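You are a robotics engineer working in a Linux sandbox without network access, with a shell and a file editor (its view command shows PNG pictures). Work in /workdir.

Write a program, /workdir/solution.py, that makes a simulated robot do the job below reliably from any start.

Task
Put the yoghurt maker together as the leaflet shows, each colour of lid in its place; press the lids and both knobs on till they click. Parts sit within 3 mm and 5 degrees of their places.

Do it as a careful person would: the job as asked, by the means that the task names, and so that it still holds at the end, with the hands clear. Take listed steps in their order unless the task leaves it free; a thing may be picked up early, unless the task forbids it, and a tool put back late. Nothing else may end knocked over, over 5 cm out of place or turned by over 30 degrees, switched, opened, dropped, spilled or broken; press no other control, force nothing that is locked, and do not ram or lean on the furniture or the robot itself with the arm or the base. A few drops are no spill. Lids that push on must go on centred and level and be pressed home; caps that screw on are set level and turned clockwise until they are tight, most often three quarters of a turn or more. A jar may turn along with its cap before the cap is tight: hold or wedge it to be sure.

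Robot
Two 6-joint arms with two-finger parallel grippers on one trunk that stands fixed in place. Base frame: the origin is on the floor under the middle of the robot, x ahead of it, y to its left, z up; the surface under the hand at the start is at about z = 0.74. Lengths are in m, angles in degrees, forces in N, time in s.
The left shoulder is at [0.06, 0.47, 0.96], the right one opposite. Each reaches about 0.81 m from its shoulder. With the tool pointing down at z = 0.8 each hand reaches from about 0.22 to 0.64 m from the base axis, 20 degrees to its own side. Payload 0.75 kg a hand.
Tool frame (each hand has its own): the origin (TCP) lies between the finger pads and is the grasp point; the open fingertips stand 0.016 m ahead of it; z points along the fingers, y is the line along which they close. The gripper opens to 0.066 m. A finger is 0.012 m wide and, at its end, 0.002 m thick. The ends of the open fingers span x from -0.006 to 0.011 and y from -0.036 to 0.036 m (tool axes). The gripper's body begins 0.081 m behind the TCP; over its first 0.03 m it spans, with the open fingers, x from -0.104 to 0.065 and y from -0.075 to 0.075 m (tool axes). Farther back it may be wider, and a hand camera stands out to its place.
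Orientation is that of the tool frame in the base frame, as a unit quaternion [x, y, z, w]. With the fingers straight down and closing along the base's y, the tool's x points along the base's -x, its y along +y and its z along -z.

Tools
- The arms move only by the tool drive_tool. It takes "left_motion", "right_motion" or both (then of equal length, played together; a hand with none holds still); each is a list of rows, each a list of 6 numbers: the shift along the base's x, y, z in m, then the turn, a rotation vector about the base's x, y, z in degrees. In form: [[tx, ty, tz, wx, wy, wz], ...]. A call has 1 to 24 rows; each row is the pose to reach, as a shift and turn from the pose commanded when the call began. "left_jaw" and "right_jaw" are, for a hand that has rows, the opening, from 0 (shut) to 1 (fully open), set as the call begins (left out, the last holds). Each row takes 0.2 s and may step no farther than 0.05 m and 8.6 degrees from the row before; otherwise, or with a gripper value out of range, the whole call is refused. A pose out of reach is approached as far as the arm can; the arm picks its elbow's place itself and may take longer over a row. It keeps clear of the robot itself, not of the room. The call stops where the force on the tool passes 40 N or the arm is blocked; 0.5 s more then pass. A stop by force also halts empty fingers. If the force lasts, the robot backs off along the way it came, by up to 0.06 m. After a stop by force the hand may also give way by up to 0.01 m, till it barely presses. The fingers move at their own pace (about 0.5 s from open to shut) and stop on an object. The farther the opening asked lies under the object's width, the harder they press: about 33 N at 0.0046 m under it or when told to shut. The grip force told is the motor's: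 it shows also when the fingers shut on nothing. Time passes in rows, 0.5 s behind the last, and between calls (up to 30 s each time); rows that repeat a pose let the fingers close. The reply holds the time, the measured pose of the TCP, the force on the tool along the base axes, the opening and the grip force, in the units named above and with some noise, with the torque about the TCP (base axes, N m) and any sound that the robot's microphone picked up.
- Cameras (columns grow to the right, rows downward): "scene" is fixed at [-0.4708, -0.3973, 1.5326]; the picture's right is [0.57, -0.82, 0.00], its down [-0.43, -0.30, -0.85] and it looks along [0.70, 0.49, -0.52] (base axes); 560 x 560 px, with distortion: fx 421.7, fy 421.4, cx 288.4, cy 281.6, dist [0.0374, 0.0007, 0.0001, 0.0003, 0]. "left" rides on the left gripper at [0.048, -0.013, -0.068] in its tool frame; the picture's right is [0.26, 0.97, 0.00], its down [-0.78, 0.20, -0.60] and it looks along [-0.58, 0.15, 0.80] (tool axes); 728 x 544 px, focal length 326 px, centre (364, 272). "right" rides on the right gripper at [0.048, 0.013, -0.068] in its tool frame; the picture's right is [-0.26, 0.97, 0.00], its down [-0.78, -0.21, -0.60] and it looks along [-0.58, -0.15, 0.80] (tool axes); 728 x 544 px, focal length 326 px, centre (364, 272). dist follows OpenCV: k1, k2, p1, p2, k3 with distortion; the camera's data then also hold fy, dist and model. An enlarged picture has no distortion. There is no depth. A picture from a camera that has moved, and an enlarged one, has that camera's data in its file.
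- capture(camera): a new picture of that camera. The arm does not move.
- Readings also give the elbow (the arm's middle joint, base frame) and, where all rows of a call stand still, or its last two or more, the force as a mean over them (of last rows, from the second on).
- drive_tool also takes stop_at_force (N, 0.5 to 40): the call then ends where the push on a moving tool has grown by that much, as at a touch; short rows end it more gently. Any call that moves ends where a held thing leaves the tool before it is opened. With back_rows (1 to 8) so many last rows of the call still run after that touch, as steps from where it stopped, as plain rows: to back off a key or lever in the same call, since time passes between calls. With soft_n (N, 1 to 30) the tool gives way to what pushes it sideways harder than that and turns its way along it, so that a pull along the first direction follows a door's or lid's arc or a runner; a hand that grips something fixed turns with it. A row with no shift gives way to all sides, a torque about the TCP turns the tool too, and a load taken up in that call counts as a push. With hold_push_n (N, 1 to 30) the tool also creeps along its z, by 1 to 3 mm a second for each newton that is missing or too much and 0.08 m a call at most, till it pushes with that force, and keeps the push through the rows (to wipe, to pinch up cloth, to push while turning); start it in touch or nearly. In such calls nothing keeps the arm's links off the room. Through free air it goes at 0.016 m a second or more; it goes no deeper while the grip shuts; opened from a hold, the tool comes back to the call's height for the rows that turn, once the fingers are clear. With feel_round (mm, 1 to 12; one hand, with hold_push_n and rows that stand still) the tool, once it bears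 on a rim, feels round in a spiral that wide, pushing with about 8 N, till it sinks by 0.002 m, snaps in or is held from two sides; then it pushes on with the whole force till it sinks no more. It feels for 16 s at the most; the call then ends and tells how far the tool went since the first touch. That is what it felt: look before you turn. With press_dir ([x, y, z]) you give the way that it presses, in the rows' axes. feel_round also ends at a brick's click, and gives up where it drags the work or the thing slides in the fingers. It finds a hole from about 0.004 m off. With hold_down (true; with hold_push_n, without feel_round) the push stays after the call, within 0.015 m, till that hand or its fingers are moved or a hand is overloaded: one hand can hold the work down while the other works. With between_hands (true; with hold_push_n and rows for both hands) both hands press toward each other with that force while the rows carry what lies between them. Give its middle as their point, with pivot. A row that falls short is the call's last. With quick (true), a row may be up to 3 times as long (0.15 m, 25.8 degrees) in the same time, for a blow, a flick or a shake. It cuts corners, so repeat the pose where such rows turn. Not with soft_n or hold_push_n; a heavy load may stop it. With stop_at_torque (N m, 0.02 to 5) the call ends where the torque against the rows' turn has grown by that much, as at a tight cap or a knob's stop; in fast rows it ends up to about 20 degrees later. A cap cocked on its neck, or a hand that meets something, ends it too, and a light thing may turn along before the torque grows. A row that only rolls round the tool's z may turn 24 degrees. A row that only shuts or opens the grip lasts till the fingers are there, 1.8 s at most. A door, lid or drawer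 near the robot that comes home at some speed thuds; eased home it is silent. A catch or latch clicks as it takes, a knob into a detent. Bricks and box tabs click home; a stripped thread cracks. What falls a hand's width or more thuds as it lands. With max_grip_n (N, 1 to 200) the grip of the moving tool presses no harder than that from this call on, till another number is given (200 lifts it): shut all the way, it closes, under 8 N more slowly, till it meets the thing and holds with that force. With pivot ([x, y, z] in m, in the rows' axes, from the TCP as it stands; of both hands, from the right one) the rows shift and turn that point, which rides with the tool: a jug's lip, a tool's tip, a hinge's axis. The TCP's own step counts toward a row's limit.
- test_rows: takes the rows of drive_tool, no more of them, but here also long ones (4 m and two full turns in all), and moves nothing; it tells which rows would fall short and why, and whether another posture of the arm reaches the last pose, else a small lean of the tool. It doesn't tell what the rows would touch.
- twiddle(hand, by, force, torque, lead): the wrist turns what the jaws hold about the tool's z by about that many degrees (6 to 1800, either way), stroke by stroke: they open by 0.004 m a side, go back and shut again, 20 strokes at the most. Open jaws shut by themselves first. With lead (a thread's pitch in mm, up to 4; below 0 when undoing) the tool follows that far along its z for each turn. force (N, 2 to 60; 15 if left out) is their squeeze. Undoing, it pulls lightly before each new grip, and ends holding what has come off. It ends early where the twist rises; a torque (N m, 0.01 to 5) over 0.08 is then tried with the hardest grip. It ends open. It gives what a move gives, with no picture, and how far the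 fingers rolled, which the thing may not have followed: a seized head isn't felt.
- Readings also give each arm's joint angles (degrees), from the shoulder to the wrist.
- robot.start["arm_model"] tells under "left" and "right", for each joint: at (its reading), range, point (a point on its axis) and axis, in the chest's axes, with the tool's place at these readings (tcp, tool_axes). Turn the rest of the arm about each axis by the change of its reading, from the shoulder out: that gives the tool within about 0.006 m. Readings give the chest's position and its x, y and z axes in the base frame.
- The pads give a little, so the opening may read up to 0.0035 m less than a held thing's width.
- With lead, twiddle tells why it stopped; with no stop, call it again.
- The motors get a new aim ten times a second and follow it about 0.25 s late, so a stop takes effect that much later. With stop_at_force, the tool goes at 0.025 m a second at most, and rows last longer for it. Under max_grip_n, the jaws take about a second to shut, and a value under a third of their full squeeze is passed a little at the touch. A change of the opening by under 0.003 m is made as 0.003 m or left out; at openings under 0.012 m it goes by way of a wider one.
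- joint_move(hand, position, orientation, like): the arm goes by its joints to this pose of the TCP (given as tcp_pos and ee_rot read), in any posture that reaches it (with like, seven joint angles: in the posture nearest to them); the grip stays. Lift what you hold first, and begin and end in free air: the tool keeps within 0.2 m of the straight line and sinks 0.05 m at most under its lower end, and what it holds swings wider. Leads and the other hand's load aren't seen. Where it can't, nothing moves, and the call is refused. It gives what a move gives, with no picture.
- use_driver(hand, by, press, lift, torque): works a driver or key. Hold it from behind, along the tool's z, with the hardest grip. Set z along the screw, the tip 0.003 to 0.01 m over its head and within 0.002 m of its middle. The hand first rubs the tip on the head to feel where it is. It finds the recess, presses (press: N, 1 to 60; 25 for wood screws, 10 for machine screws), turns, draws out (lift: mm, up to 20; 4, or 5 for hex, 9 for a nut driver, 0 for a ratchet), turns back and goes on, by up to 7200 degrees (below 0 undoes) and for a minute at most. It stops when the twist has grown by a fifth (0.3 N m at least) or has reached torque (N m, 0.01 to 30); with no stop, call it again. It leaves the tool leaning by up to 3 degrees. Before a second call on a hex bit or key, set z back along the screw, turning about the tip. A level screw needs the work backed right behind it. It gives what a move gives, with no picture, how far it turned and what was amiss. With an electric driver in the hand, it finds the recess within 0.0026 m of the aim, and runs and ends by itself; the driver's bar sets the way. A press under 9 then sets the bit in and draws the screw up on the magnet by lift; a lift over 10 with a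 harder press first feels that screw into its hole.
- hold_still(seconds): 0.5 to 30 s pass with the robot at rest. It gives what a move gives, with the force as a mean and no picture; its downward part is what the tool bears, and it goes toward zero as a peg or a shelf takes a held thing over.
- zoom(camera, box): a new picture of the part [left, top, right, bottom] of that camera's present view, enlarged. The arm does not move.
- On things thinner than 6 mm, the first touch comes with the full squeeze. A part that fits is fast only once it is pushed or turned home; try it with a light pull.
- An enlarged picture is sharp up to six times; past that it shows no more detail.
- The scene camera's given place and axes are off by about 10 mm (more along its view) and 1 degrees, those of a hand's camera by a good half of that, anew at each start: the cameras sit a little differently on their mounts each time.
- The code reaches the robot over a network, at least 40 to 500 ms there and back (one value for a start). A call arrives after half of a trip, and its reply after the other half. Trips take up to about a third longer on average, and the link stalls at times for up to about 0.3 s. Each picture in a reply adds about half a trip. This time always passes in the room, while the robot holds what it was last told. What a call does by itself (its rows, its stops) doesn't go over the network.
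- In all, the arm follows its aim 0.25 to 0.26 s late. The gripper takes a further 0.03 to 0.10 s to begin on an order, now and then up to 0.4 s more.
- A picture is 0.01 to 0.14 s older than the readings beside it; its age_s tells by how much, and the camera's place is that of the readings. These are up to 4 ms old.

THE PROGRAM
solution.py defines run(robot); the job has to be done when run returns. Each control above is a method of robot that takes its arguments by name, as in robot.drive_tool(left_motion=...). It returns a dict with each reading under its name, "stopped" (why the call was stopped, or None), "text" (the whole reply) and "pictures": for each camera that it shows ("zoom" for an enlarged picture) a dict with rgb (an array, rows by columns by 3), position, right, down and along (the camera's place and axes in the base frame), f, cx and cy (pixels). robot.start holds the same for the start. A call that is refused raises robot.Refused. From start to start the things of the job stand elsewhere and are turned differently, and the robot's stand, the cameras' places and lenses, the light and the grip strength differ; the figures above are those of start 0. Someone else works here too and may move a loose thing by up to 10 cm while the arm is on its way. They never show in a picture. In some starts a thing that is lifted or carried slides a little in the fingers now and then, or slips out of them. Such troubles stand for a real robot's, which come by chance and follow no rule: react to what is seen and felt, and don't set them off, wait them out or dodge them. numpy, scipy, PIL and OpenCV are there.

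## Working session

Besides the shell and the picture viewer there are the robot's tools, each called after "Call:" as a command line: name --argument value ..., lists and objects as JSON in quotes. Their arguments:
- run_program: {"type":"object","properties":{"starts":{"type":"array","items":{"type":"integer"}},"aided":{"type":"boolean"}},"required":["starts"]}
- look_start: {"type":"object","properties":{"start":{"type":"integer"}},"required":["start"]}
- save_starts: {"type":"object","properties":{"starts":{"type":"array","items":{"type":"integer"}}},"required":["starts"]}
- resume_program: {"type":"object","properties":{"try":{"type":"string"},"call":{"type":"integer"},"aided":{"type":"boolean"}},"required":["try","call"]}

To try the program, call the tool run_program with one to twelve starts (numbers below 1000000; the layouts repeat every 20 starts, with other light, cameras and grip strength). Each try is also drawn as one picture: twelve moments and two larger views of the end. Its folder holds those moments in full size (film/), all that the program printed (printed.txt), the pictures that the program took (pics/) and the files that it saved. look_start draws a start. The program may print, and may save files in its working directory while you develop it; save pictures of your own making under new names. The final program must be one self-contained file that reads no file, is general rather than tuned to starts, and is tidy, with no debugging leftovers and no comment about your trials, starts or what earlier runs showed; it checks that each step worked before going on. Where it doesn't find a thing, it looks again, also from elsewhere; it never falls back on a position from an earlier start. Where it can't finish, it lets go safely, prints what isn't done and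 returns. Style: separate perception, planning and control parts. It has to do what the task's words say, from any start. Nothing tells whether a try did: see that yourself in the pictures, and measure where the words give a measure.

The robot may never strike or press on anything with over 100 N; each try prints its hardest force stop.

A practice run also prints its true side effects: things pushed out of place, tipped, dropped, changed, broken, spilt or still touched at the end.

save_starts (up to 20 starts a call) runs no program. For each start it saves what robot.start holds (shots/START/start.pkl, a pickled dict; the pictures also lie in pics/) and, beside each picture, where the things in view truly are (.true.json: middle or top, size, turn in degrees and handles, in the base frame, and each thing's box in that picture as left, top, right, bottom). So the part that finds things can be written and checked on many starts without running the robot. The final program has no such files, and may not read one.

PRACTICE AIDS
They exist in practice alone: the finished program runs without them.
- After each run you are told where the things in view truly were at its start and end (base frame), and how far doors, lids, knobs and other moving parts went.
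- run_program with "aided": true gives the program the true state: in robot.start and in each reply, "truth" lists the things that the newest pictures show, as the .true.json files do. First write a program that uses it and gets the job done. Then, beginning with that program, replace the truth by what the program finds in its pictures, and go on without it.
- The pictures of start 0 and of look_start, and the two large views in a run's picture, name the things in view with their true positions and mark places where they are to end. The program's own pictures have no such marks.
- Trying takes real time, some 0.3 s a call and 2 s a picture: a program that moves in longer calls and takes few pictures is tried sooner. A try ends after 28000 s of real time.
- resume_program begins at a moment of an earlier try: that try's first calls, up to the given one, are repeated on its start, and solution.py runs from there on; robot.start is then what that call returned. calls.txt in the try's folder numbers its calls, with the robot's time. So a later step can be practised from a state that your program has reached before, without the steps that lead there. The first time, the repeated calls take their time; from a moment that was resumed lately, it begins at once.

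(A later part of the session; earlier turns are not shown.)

View /workdir/w/a.png

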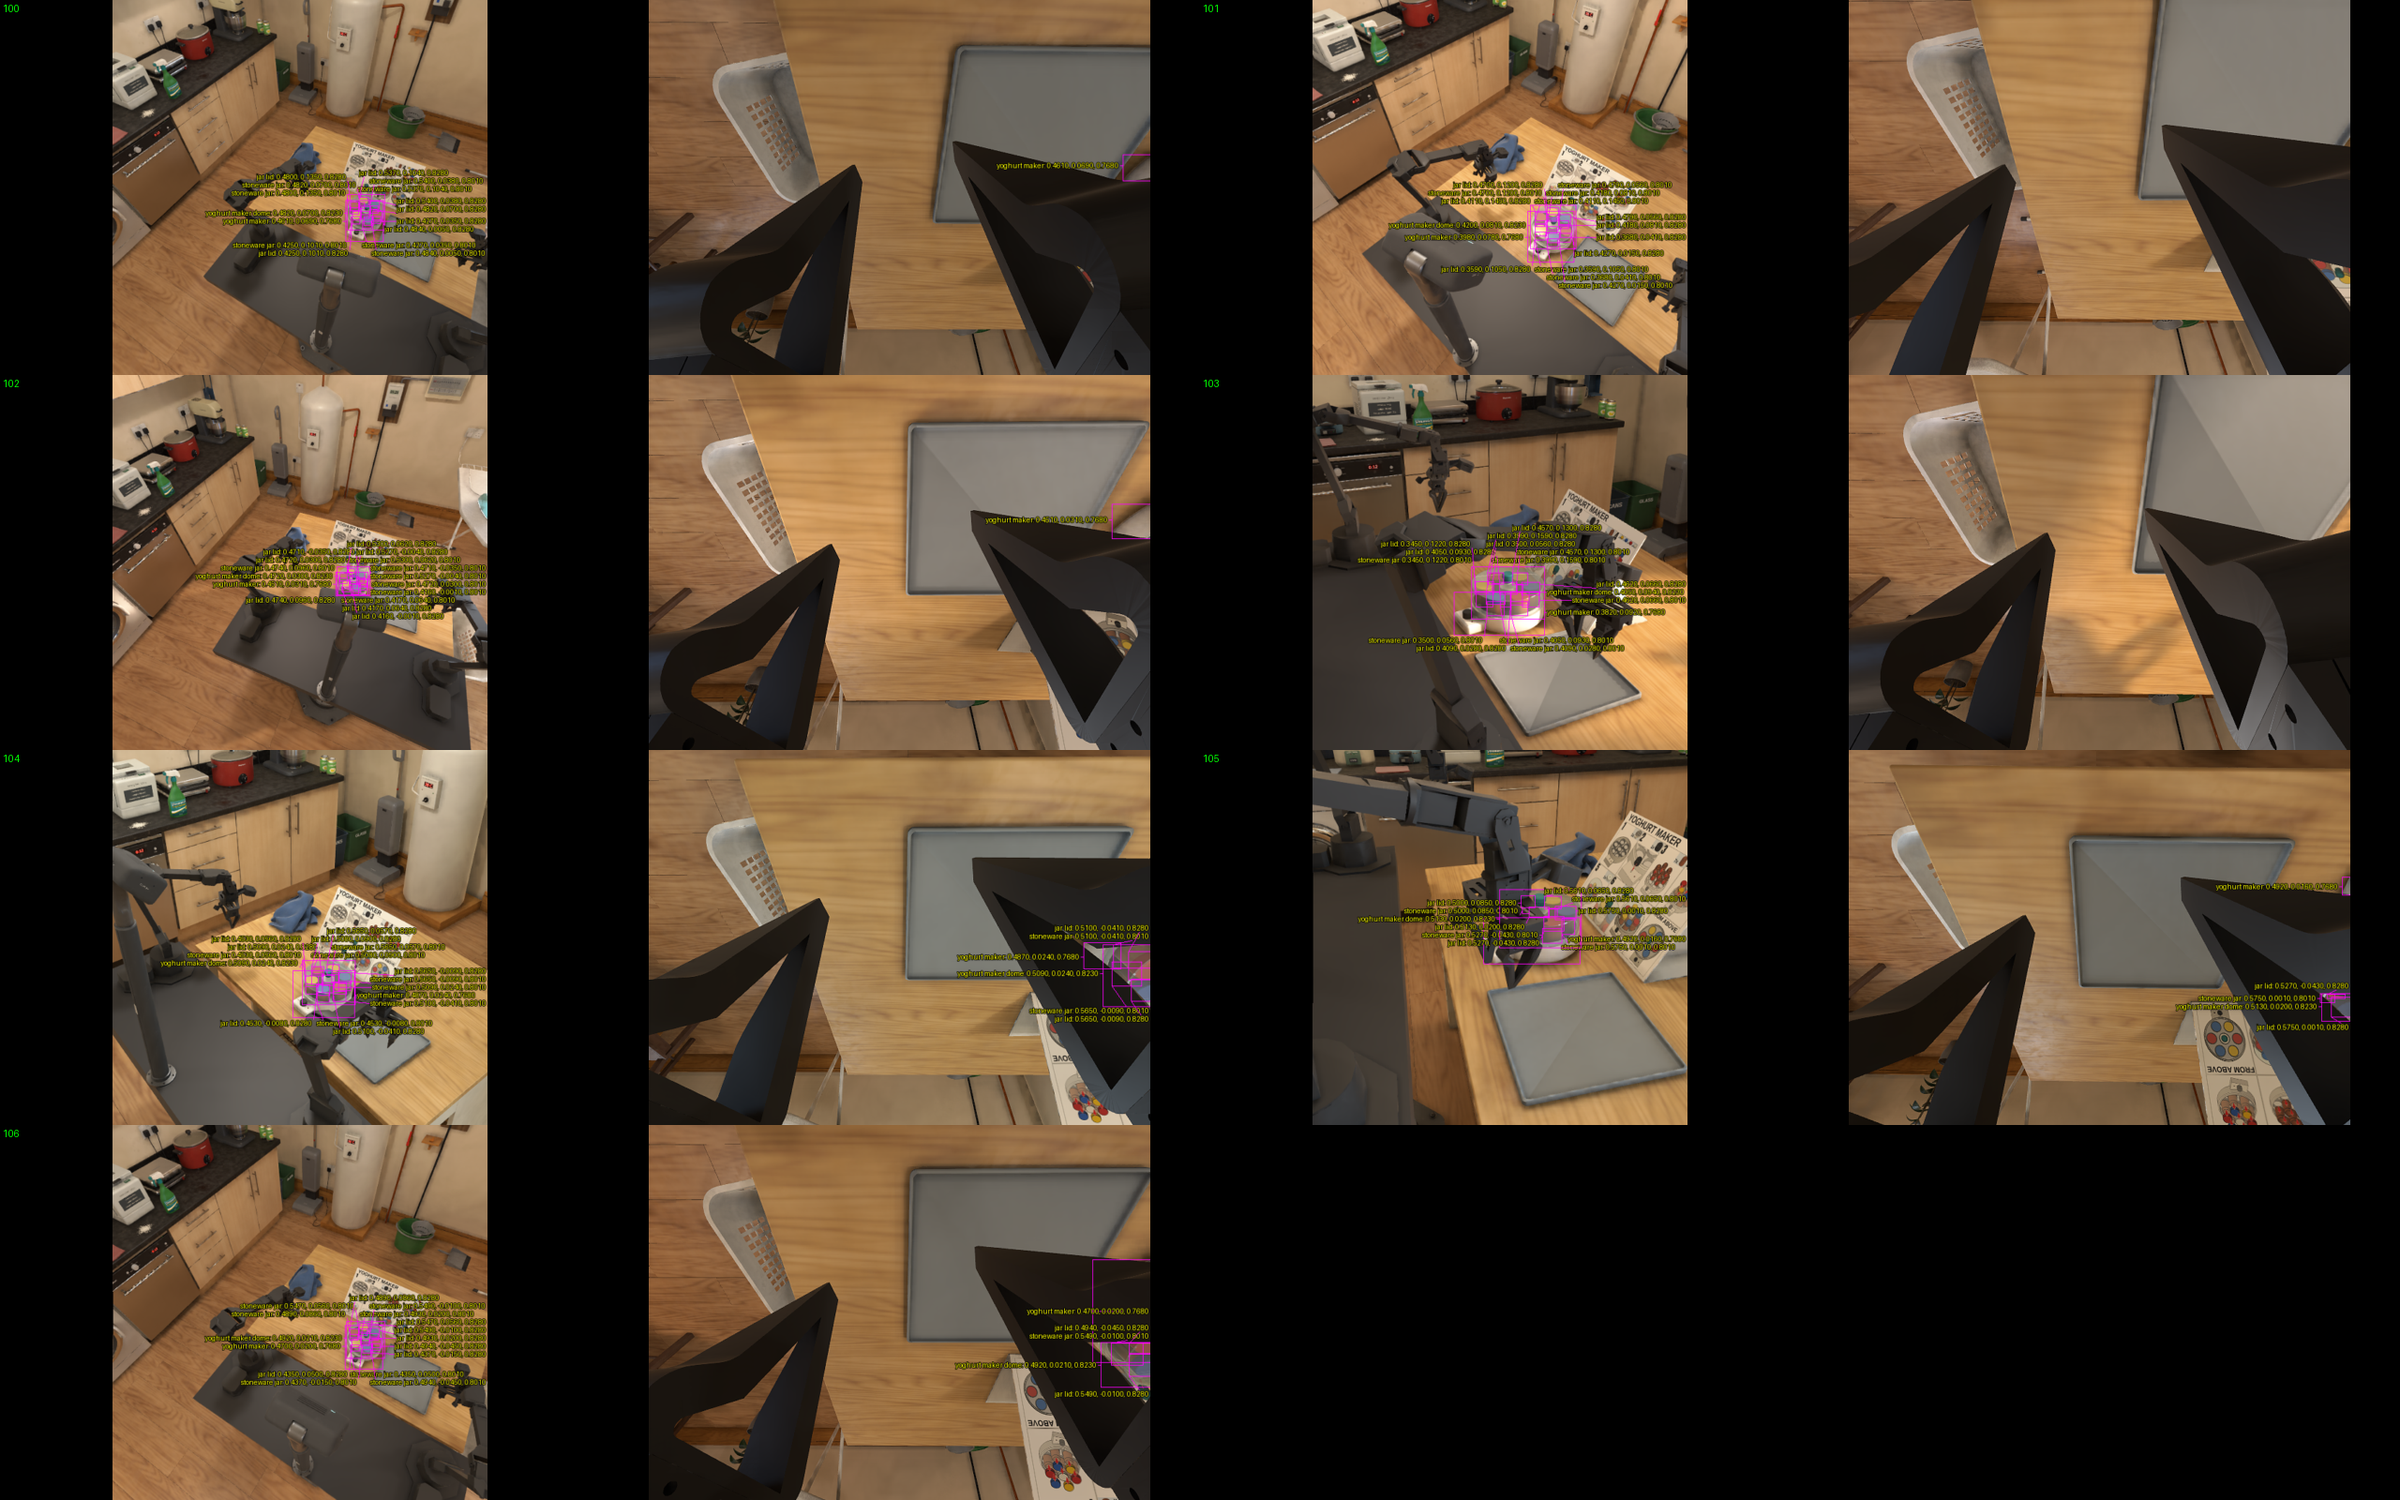

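Call:
run_program --starts '[107,108,109,110,111,112,113]'

```text
start 107: the program ran to its end; ended at 1189 s after 733 calls; force stops 0; side effects: none; picture: runs/027_start107/film.png
truly, at the start (base frame, m): yoghurt maker middle [0.423, 0.123, 0.768], turned -91.0 degrees; stoneware jar middle [0.54, -0.19, 0.777], turned 180.0 degrees; stoneware jar middle [0.54, -0.26, 0.777], turned 180.0 degrees; stoneware jar middle [0.47, -0.19, 0.777], turned 180.0 degrees; stoneware jar middle [0.47, -0.26, 0.777], turned 180.0 degrees; stoneware jar middle [0.54, -0.12, 0.777], turned 180.0 degrees; stoneware jar middle [0.47, -0.12, 0.777], turned 180.0 degrees; stoneware jar middle [0.632, -0.277, 0.771], turned 15.0 degrees; yoghurt maker dome middle [0.481, 0.39, 0.775], turned -88.0 degrees; jar lid middle [0.4, -0.19, 0.752], turned 180.0 degrees; jar lid middle [0.33, -0.12, 0.752], turned 180.0 degrees; jar lid middle [0.4, -0.26, 0.752], turned 180.0 degrees; jar lid middle [0.33, -0.19, 0.752], turned 180.0 degrees; jar lid middle [0.4, -0.05, 0.752], turned 180.0 degrees; jar lid middle [0.4, -0.12, 0.752], turned 180.0 degrees; jar lid middle [0.33, -0.26, 0.752], turned 180.0 degrees
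truly, at the end (base frame, m): yoghurt maker middle [0.423, 0.123, 0.768], turned -91.0 degrees; stoneware jar middle [0.447, 0.189, 0.801], turned -150.0 degrees; stoneware jar middle [0.388, 0.092, 0.801], turned -154.0 degrees; stoneware jar middle [0.502, 0.155, 0.801], turned -142.0 degrees; stoneware jar middle [0.446, 0.123, 0.801], turned -117.0 degrees; stoneware jar middle [0.389, 0.157, 0.801], turned -129.0 degrees; stoneware jar middle [0.5, 0.09, 0.801], turned -144.0 degrees; stoneware jar middle [0.443, 0.059, 0.801], turned 58.0 degrees; yoghurt maker dome middle [0.446, 0.122, 0.823], turned -119.0 degrees; jar lid middle [0.446, 0.123, 0.828], turned -132.0 degrees; jar lid middle [0.447, 0.189, 0.828], turned -150.0 degrees; jar lid middle [0.388, 0.092, 0.828], turned -130.0 degrees; jar lid middle [0.389, 0.157, 0.828], turned -150.0 degrees; jar lid middle [0.443, 0.059, 0.828], turned -142.0 degrees; jar lid middle [0.502, 0.155, 0.828], turned -142.0 degrees; jar lid middle [0.5, 0.09, 0.828], turned -140.0 degrees
Looking again: the jar has gone from its place.
The yoghurt maker is put together.

start 108: the program ran to its end; ended at 1006 s after 650 calls; force stops 0; side effects: none; picture: runs/027_start108/film.png
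truly, at the start (base frame, m): yoghurt maker middle [0.416, 0.067, 0.768], turned -94.0 degrees; stoneware jar middle [0.49, -0.24, 0.777], turned 180.0 degrees; stoneware jar middle [0.49, -0.31, 0.777], turned 180.0 degrees; stoneware jar middle [0.42, -0.24, 0.777], turned 180.0 degrees; stoneware jar middle [0.42, -0.31, 0.777], turned 180.0 degrees; stoneware jar middle [0.49, -0.17, 0.777], turned 180.0 degrees; stoneware jar middle [0.42, -0.17, 0.777], turned 180.0 degrees; stoneware jar middle [0.49, -0.1, 0.777], turned 180.0 degrees; yoghurt maker dome middle [0.401, 0.321, 0.775], turned -92.0 degrees; jar lid middle [0.35, -0.24, 0.752], turned 180.0 degrees; jar lid middle [0.28, -0.17, 0.752], turned 180.0 degrees; jar lid middle [0.35, -0.31, 0.752], turned 180.0 degrees; jar lid middle [0.28, -0.24, 0.752], turned 180.0 degrees; jar lid middle [0.35, -0.1, 0.752], turned 180.0 degrees; jar lid middle [0.35, -0.17, 0.752], turned 180.0 degrees; jar lid middle [0.28, -0.31, 0.752], turned 180.0 degrees
truly, at the end (base frame, m): yoghurt maker middle [0.415, 0.067, 0.768], turned -95.0 degrees; stoneware jar middle [0.442, 0.131, 0.801], turned -87.0 degrees; stoneware jar middle [0.49, 0.028, 0.801], turned -167.0 degrees; stoneware jar middle [0.384, 0.103, 0.801], turned -151.0 degrees; stoneware jar middle [0.378, 0.037, 0.801], turned 165.0 degrees; stoneware jar middle [0.437, 0.066, 0.801], turned -160.0 degrees; stoneware jar middle [0.431, 0.0, 0.801], turned -177.0 degrees; stoneware jar middle [0.495, 0.093, 0.801], turned -116.0 degrees; yoghurt maker dome middle [0.437, 0.066, 0.823], turned -115.0 degrees; jar lid middle [0.437, 0.066, 0.828], turned -126.0 degrees; jar lid middle [0.442, 0.131, 0.828], turned -147.0 degrees; jar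 lid middle [0.49, 0.028, 0.828], turned -104.0 degrees; jar lid middle [0.384, 0.103, 0.828], turned -135.0 degrees; jar lid middle [0.431, 0.0, 0.828], turned -174.0 degrees; jar lid middle [0.495, 0.093, 0.828], turned -140.0 degrees; jar lid middle [0.378, 0.037, 0.828], turned -170.0 degrees
Looking again: the jar has gone from its place.
The yoghurt maker is put together.

start 109: the program ran to its end; ended at 1390 s after 786 calls; force stops 0; side effects: none; picture: runs/027_start109/film.png
truly, at the start (base frame, m): yoghurt maker middle [0.524, 0.101, 0.768], turned -89.0 degrees; stoneware jar middle [0.59, -0.24, 0.777], turned 180.0 degrees; stoneware jar middle [0.59, -0.31, 0.777], turned 180.0 degrees; stoneware jar middle [0.52, -0.24, 0.777], turned 180.0 degrees; stoneware jar middle [0.52, -0.31, 0.777], turned 180.0 degrees; stoneware jar middle [0.59, -0.17, 0.777], turned 180.0 degrees; stoneware jar middle [0.52, -0.17, 0.777], turned 180.0 degrees; stoneware jar middle [0.721, -0.205, 0.771], turned 121.0 degrees; yoghurt maker dome middle [0.533, 0.336, 0.775], turned -91.0 degrees; jar lid middle [0.45, -0.24, 0.752], turned 180.0 degrees; jar lid middle [0.38, -0.17, 0.752], turned 180.0 degrees; jar lid middle [0.45, -0.31, 0.752], turned 180.0 degrees; jar lid middle [0.38, -0.24, 0.752], turned 180.0 degrees; jar lid middle [0.45, -0.1, 0.752], turned 180.0 degrees; jar lid middle [0.45, -0.17, 0.752], turned 180.0 degrees; jar lid middle [0.38, -0.31, 0.752], turned 180.0 degrees
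truly, at the end (base frame, m): yoghurt maker middle [0.523, 0.101, 0.768], turned -89.0 degrees; stoneware jar middle [0.545, 0.102, 0.801], turned -142.0 degrees; stoneware jar middle [0.489, 0.068, 0.801], turned -96.0 degrees; stoneware jar middle [0.546, 0.037, 0.801], turned -136.0 degrees; stoneware jar middle [0.601, 0.135, 0.801], turned -116.0 degrees; stoneware jar middle [0.543, 0.167, 0.801], turned -132.0 degrees; stoneware jar middle [0.602, 0.07, 0.801], turned -148.0 degrees; stoneware jar middle [0.488, 0.133, 0.801], turned 131.0 degrees; yoghurt maker dome middle [0.546, 0.101, 0.823], turned -113.0 degrees; jar lid middle [0.545, 0.102, 0.828], turned -137.0 degrees; jar lid middle [0.543, 0.167, 0.828], turned -137.0 degrees; jar lid middle [0.489, 0.068, 0.828], turned -108.0 degrees; jar lid middle [0.488, 0.133, 0.828], turned -140.0 degrees; jar lid middle [0.546, 0.037, 0.828], turned -152.0 degrees; jar lid middle [0.601, 0.135, 0.828], turned -134.0 degrees; jar lid middle [0.602, 0.07, 0.828], turned -136.0 degrees
The yoghurt maker is put together.

start 110: the program ran to its end; ended at 2083 s after 1257 calls; force stops 0; side effects: none; picture: runs/027_start110/film.png
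truly, at the start (base frame, m): yoghurt maker middle [0.51, -0.021, 0.768], turned -95.0 degrees; stoneware jar middle [0.59, -0.34, 0.777], turned 180.0 degrees; stoneware jar middle [0.59, -0.41, 0.777], turned 180.0 degrees; stoneware jar middle [0.52, -0.34, 0.777], turned 180.0 degrees; stoneware jar middle [0.52, -0.41, 0.777], turned 180.0 degrees; stoneware jar middle [0.59, -0.27, 0.777], turned 180.0 degrees; stoneware jar middle [0.52, -0.27, 0.777], turned 180.0 degrees; stoneware jar middle [0.733, -0.331, 0.771], turned 168.0 degrees; yoghurt maker dome middle [0.481, 0.329, 0.775], turned 90.0 degrees; jar lid middle [0.45, -0.34, 0.752], turned 180.0 degrees; jar lid middle [0.38, -0.27, 0.752], turned 180.0 degrees; jar lid middle [0.45, -0.41, 0.752], turned 180.0 degrees; jar lid middle [0.38, -0.34, 0.752], turned 180.0 degrees; jar lid middle [0.45, -0.2, 0.752], turned 180.0 degrees; jar lid middle [0.45, -0.27, 0.752], turned 180.0 degrees; jar lid middle [0.38, -0.41, 0.752], turned 180.0 degrees
truly, at the end (base frame, m): yoghurt maker middle [0.512, -0.022, 0.768], turned -96.0 degrees; stoneware jar middle [0.526, -0.089, 0.801], turned -168.0 degrees; stoneware jar middle [0.482, 0.015, 0.801], turned -171.0 degrees; stoneware jar middle [0.534, -0.024, 0.801], turned -177.0 degrees; stoneware jar middle [0.586, -0.062, 0.801], turned -161.0 degrees; stoneware jar middle [0.474, -0.05, 0.801], turned -173.0 degrees; stoneware jar middle [0.54, 0.041, 0.801], turned -135.0 degrees; stoneware jar middle [0.603, -0.012, 0.804], turned -143.0 degrees; yoghurt maker dome middle [0.481, 0.329, 0.775], turned 90.0 degrees; jar lid middle [0.45, -0.34, 0.752], turned 180.0 degrees; jar lid middle [0.38, -0.27, 0.752], turned 180.0 degrees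; jar lid middle [0.45, -0.41, 0.752], turned 180.0 degrees; jar lid middle [0.45, -0.2, 0.752], turned 180.0 degrees; jar lid middle [0.621, -0.031, 0.819], turned -144.0 degrees; jar lid middle [0.38, -0.41, 0.752], turned 180.0 degrees; dome knob middle [0.52, -0.2, 0.759], turned 180.0 degrees
Looking again: the jar has gone from its place.
Looking again: the lid of jar 2 is not in its place.
Looking again: the lid of jar 2 is not in its place.
Looking again: no way was found to fit the lid of jar 2.
Looking again: no way was found to fit the lid of jar 2.
Looking again: no way was found to fit the lid of jar 2.
Looking again: no way was found to fit the lid of jar 2.
Looking again: no way was found to fit the lid of jar 2.
Stopped: no way was found to fit the lid of jar 2. Not fitted: lid of jar 1, lid of jar 2, lid of jar 3, lid of jar 4, lid of jar 5, lid of jar 6, lid of jar 7, dome, dome knob.

start 111: the program ran to its end; ended at 1533 s after 815 calls; force stops 0; side effects: none; picture: runs/027_start111/film.png
truly, at the start (base frame, m): yoghurt maker middle [0.461, 0.075, 0.768], turned -91.0 degrees; stoneware jar middle [0.54, -0.24, 0.777], turned 180.0 degrees; stoneware jar middle [0.54, -0.31, 0.777], turned 180.0 degrees; stoneware jar middle [0.47, -0.24, 0.777], turned 180.0 degrees; stoneware jar middle [0.47, -0.31, 0.777], turned 180.0 degrees; stoneware jar middle [0.54, -0.17, 0.777], turned 180.0 degrees; stoneware jar middle [0.47, -0.17, 0.777], turned 180.0 degrees; stoneware jar middle [0.54, -0.1, 0.777], turned 180.0 degrees; yoghurt maker dome middle [0.463, 0.328, 0.775], turned -83.0 degrees; jar lid middle [0.4, -0.24, 0.752], turned 180.0 degrees; jar lid middle [0.33, -0.17, 0.752], turned 180.0 degrees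; jar lid middle [0.4, -0.31, 0.752], turned 180.0 degrees; jar lid middle [0.33, -0.24, 0.752], turned 180.0 degrees; jar lid middle [0.4, -0.1, 0.752], turned 180.0 degrees; jar lid middle [0.4, -0.17, 0.752], turned 180.0 degrees; jar lid middle [0.33, -0.31, 0.752], turned 180.0 degrees
truly, at the end (base frame, m): yoghurt maker middle [0.46, 0.074, 0.768], turned -90.0 degrees; stoneware jar middle [0.482, 0.139, 0.801], turned -148.0 degrees; stoneware jar middle [0.426, 0.107, 0.801], turned -110.0 degrees; stoneware jar middle [0.538, 0.107, 0.801], turned -140.0 degrees; stoneware jar middle [0.482, 0.008, 0.801], turned -166.0 degrees; stoneware jar middle [0.482, 0.074, 0.801], turned -147.0 degrees; stoneware jar middle [0.538, 0.042, 0.801], turned -141.0 degrees; stoneware jar middle [0.426, 0.041, 0.801], turned 173.0 degrees; yoghurt maker dome middle [0.482, 0.074, 0.823], turned -107.0 degrees; jar lid middle [0.482, 0.074, 0.828], turned -109.0 degrees; jar lid middle [0.482, 0.139, 0.828], turned -135.0 degrees; jar lid middle [0.426, 0.041, 0.828], turned -150.0 degrees; jar lid middle [0.426, 0.107, 0.828], turned -133.0 degrees; jar lid middle [0.482, 0.008, 0.828], turned -175.0 degrees; jar lid middle [0.538, 0.107, 0.828], turned -126.0 degrees; jar lid middle [0.538, 0.042, 0.828], turned -133.0 degrees
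Looking again: the jar has slipped from the fingers.
Looking again: the dome knob has gone from its place.
The yoghurt maker is put together.

start 112: the program ran to its end; ended at 1285 s after 793 calls; force stops 0; side effects: none; picture: runs/027_start112/film.png
truly, at the start (base frame, m): yoghurt maker middle [0.458, 0.084, 0.768], turned -87.0 degrees; stoneware jar middle [0.54, -0.24, 0.777], turned 180.0 degrees; stoneware jar middle [0.54, -0.31, 0.777], turned 180.0 degrees; stoneware jar middle [0.47, -0.24, 0.777], turned 180.0 degrees; stoneware jar middle [0.47, -0.31, 0.777], turned 180.0 degrees; stoneware jar middle [0.54, -0.17, 0.777], turned 180.0 degrees; stoneware jar middle [0.47, -0.17, 0.777], turned 180.0 degrees; stoneware jar middle [0.641, -0.216, 0.771], turned 123.0 degrees; yoghurt maker dome middle [0.48, 0.319, 0.775], turned -89.0 degrees; jar lid middle [0.4, -0.24, 0.752], turned 180.0 degrees; jar lid middle [0.33, -0.17, 0.752], turned 180.0 degrees; jar lid middle [0.4, -0.31, 0.752], turned 180.0 degrees; jar lid middle [0.33, -0.24, 0.752], turned 180.0 degrees; jar lid middle [0.4, -0.1, 0.752], turned 180.0 degrees; jar lid middle [0.4, -0.17, 0.752], turned 180.0 degrees; jar lid middle [0.33, -0.31, 0.752], turned 180.0 degrees
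truly, at the end (base frame, m): yoghurt maker middle [0.458, 0.084, 0.768], turned -87.0 degrees; stoneware jar middle [0.476, 0.151, 0.801], turned -133.0 degrees; stoneware jar middle [0.425, 0.049, 0.801], turned 179.0 degrees; stoneware jar middle [0.534, 0.121, 0.801], turned -140.0 degrees; stoneware jar middle [0.48, 0.085, 0.801], turned -111.0 degrees; stoneware jar middle [0.537, 0.056, 0.801], turned -147.0 degrees; stoneware jar middle [0.423, 0.115, 0.801], turned -125.0 degrees; stoneware jar middle [0.483, 0.019, 0.801], turned 153.0 degrees; yoghurt maker dome middle [0.479, 0.086, 0.823], turned -113.0 degrees; jar lid middle [0.48, 0.085, 0.828], turned -78.0 degrees; jar lid middle [0.476, 0.151, 0.828], turned 163.0 degrees; jar lid middle [0.425, 0.049, 0.828], turned -163.0 degrees; jar lid middle [0.534, 0.121, 0.828], turned -136.0 degrees; jar lid middle [0.483, 0.019, 0.828], turned 162.0 degrees; jar lid middle [0.423, 0.115, 0.828], turned -139.0 degrees; jar lid middle [0.537, 0.056, 0.828], turned -134.0 degrees
Looking again: the jar has slipped from the fingers.
Looking again: the lid has gone from its place.
The yoghurt maker is put together.

start 113: the program ran to its end; ended at 1004 s after 616 calls; force stops 0; side effects: none; picture: runs/027_start113/film.png
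truly, at the start (base frame, m): yoghurt maker middle [0.451, 0.032, 0.768], turned -95.0 degrees; stoneware jar middle [0.54, -0.29, 0.777], turned 180.0 degrees; stoneware jar middle [0.54, -0.36, 0.777], turned 180.0 degrees; stoneware jar middle [0.47, -0.29, 0.777], turned 180.0 degrees; stoneware jar middle [0.47, -0.36, 0.777], turned 180.0 degrees; stoneware jar middle [0.54, -0.22, 0.777], turned 180.0 degrees; stoneware jar middle [0.47, -0.22, 0.777], turned 180.0 degrees; stoneware jar middle [0.639, -0.254, 0.771], turned -19.0 degrees; yoghurt maker dome middle [0.463, 0.324, 0.775], turned -80.0 degrees; jar lid middle [0.4, -0.29, 0.752], turned 180.0 degrees; jar lid middle [0.33, -0.22, 0.752], turned 180.0 degrees; jar lid middle [0.4, -0.36, 0.752], turned 180.0 degrees; jar lid middle [0.33, -0.29, 0.752], turned 180.0 degrees; jar lid middle [0.4, -0.15, 0.752], turned 180.0 degrees; jar lid middle [0.4, -0.22, 0.752], turned 180.0 degrees; jar lid middle [0.33, -0.36, 0.752], turned 180.0 degrees
truly, at the end (base frame, m): yoghurt maker middle [0.45, 0.031, 0.768], turned -94.0 degrees; stoneware jar middle [0.467, -0.036, 0.801], turned -165.0 degrees; stoneware jar middle [0.471, 0.029, 0.801], turned -173.0 degrees; stoneware jar middle [0.476, 0.095, 0.801], turned -146.0 degrees; stoneware jar middle [0.419, 0.065, 0.801], turned -113.0 degrees; stoneware jar middle [0.414, 0.001, 0.801], turned 179.0 degrees; stoneware jar middle [0.53, 0.058, 0.801], turned -142.0 degrees; stoneware jar middle [0.525, -0.008, 0.801], turned 7.0 degrees; yoghurt maker dome middle [0.471, 0.03, 0.823], turned -107.0 degrees; jar lid middle [0.471, 0.029, 0.828], turned -132.0 degrees; jar lid middle [0.476, 0.095, 0.828], turned -129.0 degrees; jar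 lid middle [0.525, -0.008, 0.828], turned -175.0 degrees; jar lid middle [0.419, 0.065, 0.828], turned -134.0 degrees; jar lid middle [0.467, -0.036, 0.828], turned -176.0 degrees; jar lid middle [0.53, 0.058, 0.828], turned -135.0 degrees; jar lid middle [0.414, 0.001, 0.828], turned -160.0 degrees
Looking again: the jar has slipped from the fingers.
Looking again: the jar has slipped from the fingers.
The yoghurt maker is put together.
```

```bash
cd /workdir; wc -l src/*; cat runs/027_start110/printed.txt; wc -l runs/027_start110/calls.txt; head -30 runs/027_start110/calls.txt; ls runs/027_start110/pics | grep png | wc -l
```

```text
    28 src/00_head.py
   111 src/10_geometry.py
    86 src/20_shapes.py
   134 src/22_parts.py
   134 src/25_model.py
   202 src/30_fit.py
   162 src/32_find.py
   207 src/33_find_parts.py
    75 src/35_calibration.py
   142 src/40_world.py
   216 src/45_plan.py
    75 src/47_righting.py
   179 src/60_arm.py
   223 src/70_survey.py
   375 src/80_job.py
  2349 total
Looking again: the jar has gone from its place.
Looking again: the lid of jar 2 is not in its place.
Looking again: the lid of jar 2 is not in its place.
Looking again: no way was found to fit the lid of jar 2.
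Looking again: no way was found to fit the lid of jar 2.
Looking again: no way was found to fit the lid of jar 2.
Looking again: no way was found to fit the lid of jar 2.
Looking again: no way was found to fit the lid of jar 2.
Stopped: no way was found to fit the lid of jar 2. Not fitted: lid of jar 1, lid of jar 2, lid of jar 3, lid of jar 4, lid of jar 5, lid of jar 6, lid of jar 7, dome, dome knob.
1257 runs/027_start110/calls.txt
1 3.2 s drive_tool
2 7.4 s drive_tool
3 11.1 s drive_tool
4 11.2 s capture
5 13.6 s drive_tool
6 13.7 s capture
7 17.4 s drive_tool
8 17.5 s capture
9 21.2 s drive_tool
10 21.3 s capture
11 23.8 s drive_tool
12 23.9 s capture
13 26.6 s drive_tool
14 26.7 s capture
15 29.9 s drive_tool
16 30.0 s capture
17 34.1 s drive_tool
18 34.1 s capture
19 38.4 s drive_tool
20 42.2 s drive_tool
21 42.3 s capture
22 46.0 s drive_tool
23 46.0 s capture
24 49.7 s drive_tool
25 49.8 s capture
26 52.1 s drive_tool
27 52.2 s capture
28 54.7 s drive_tool
29 54.8 s capture
30 58.3 s drive_tool
490
```

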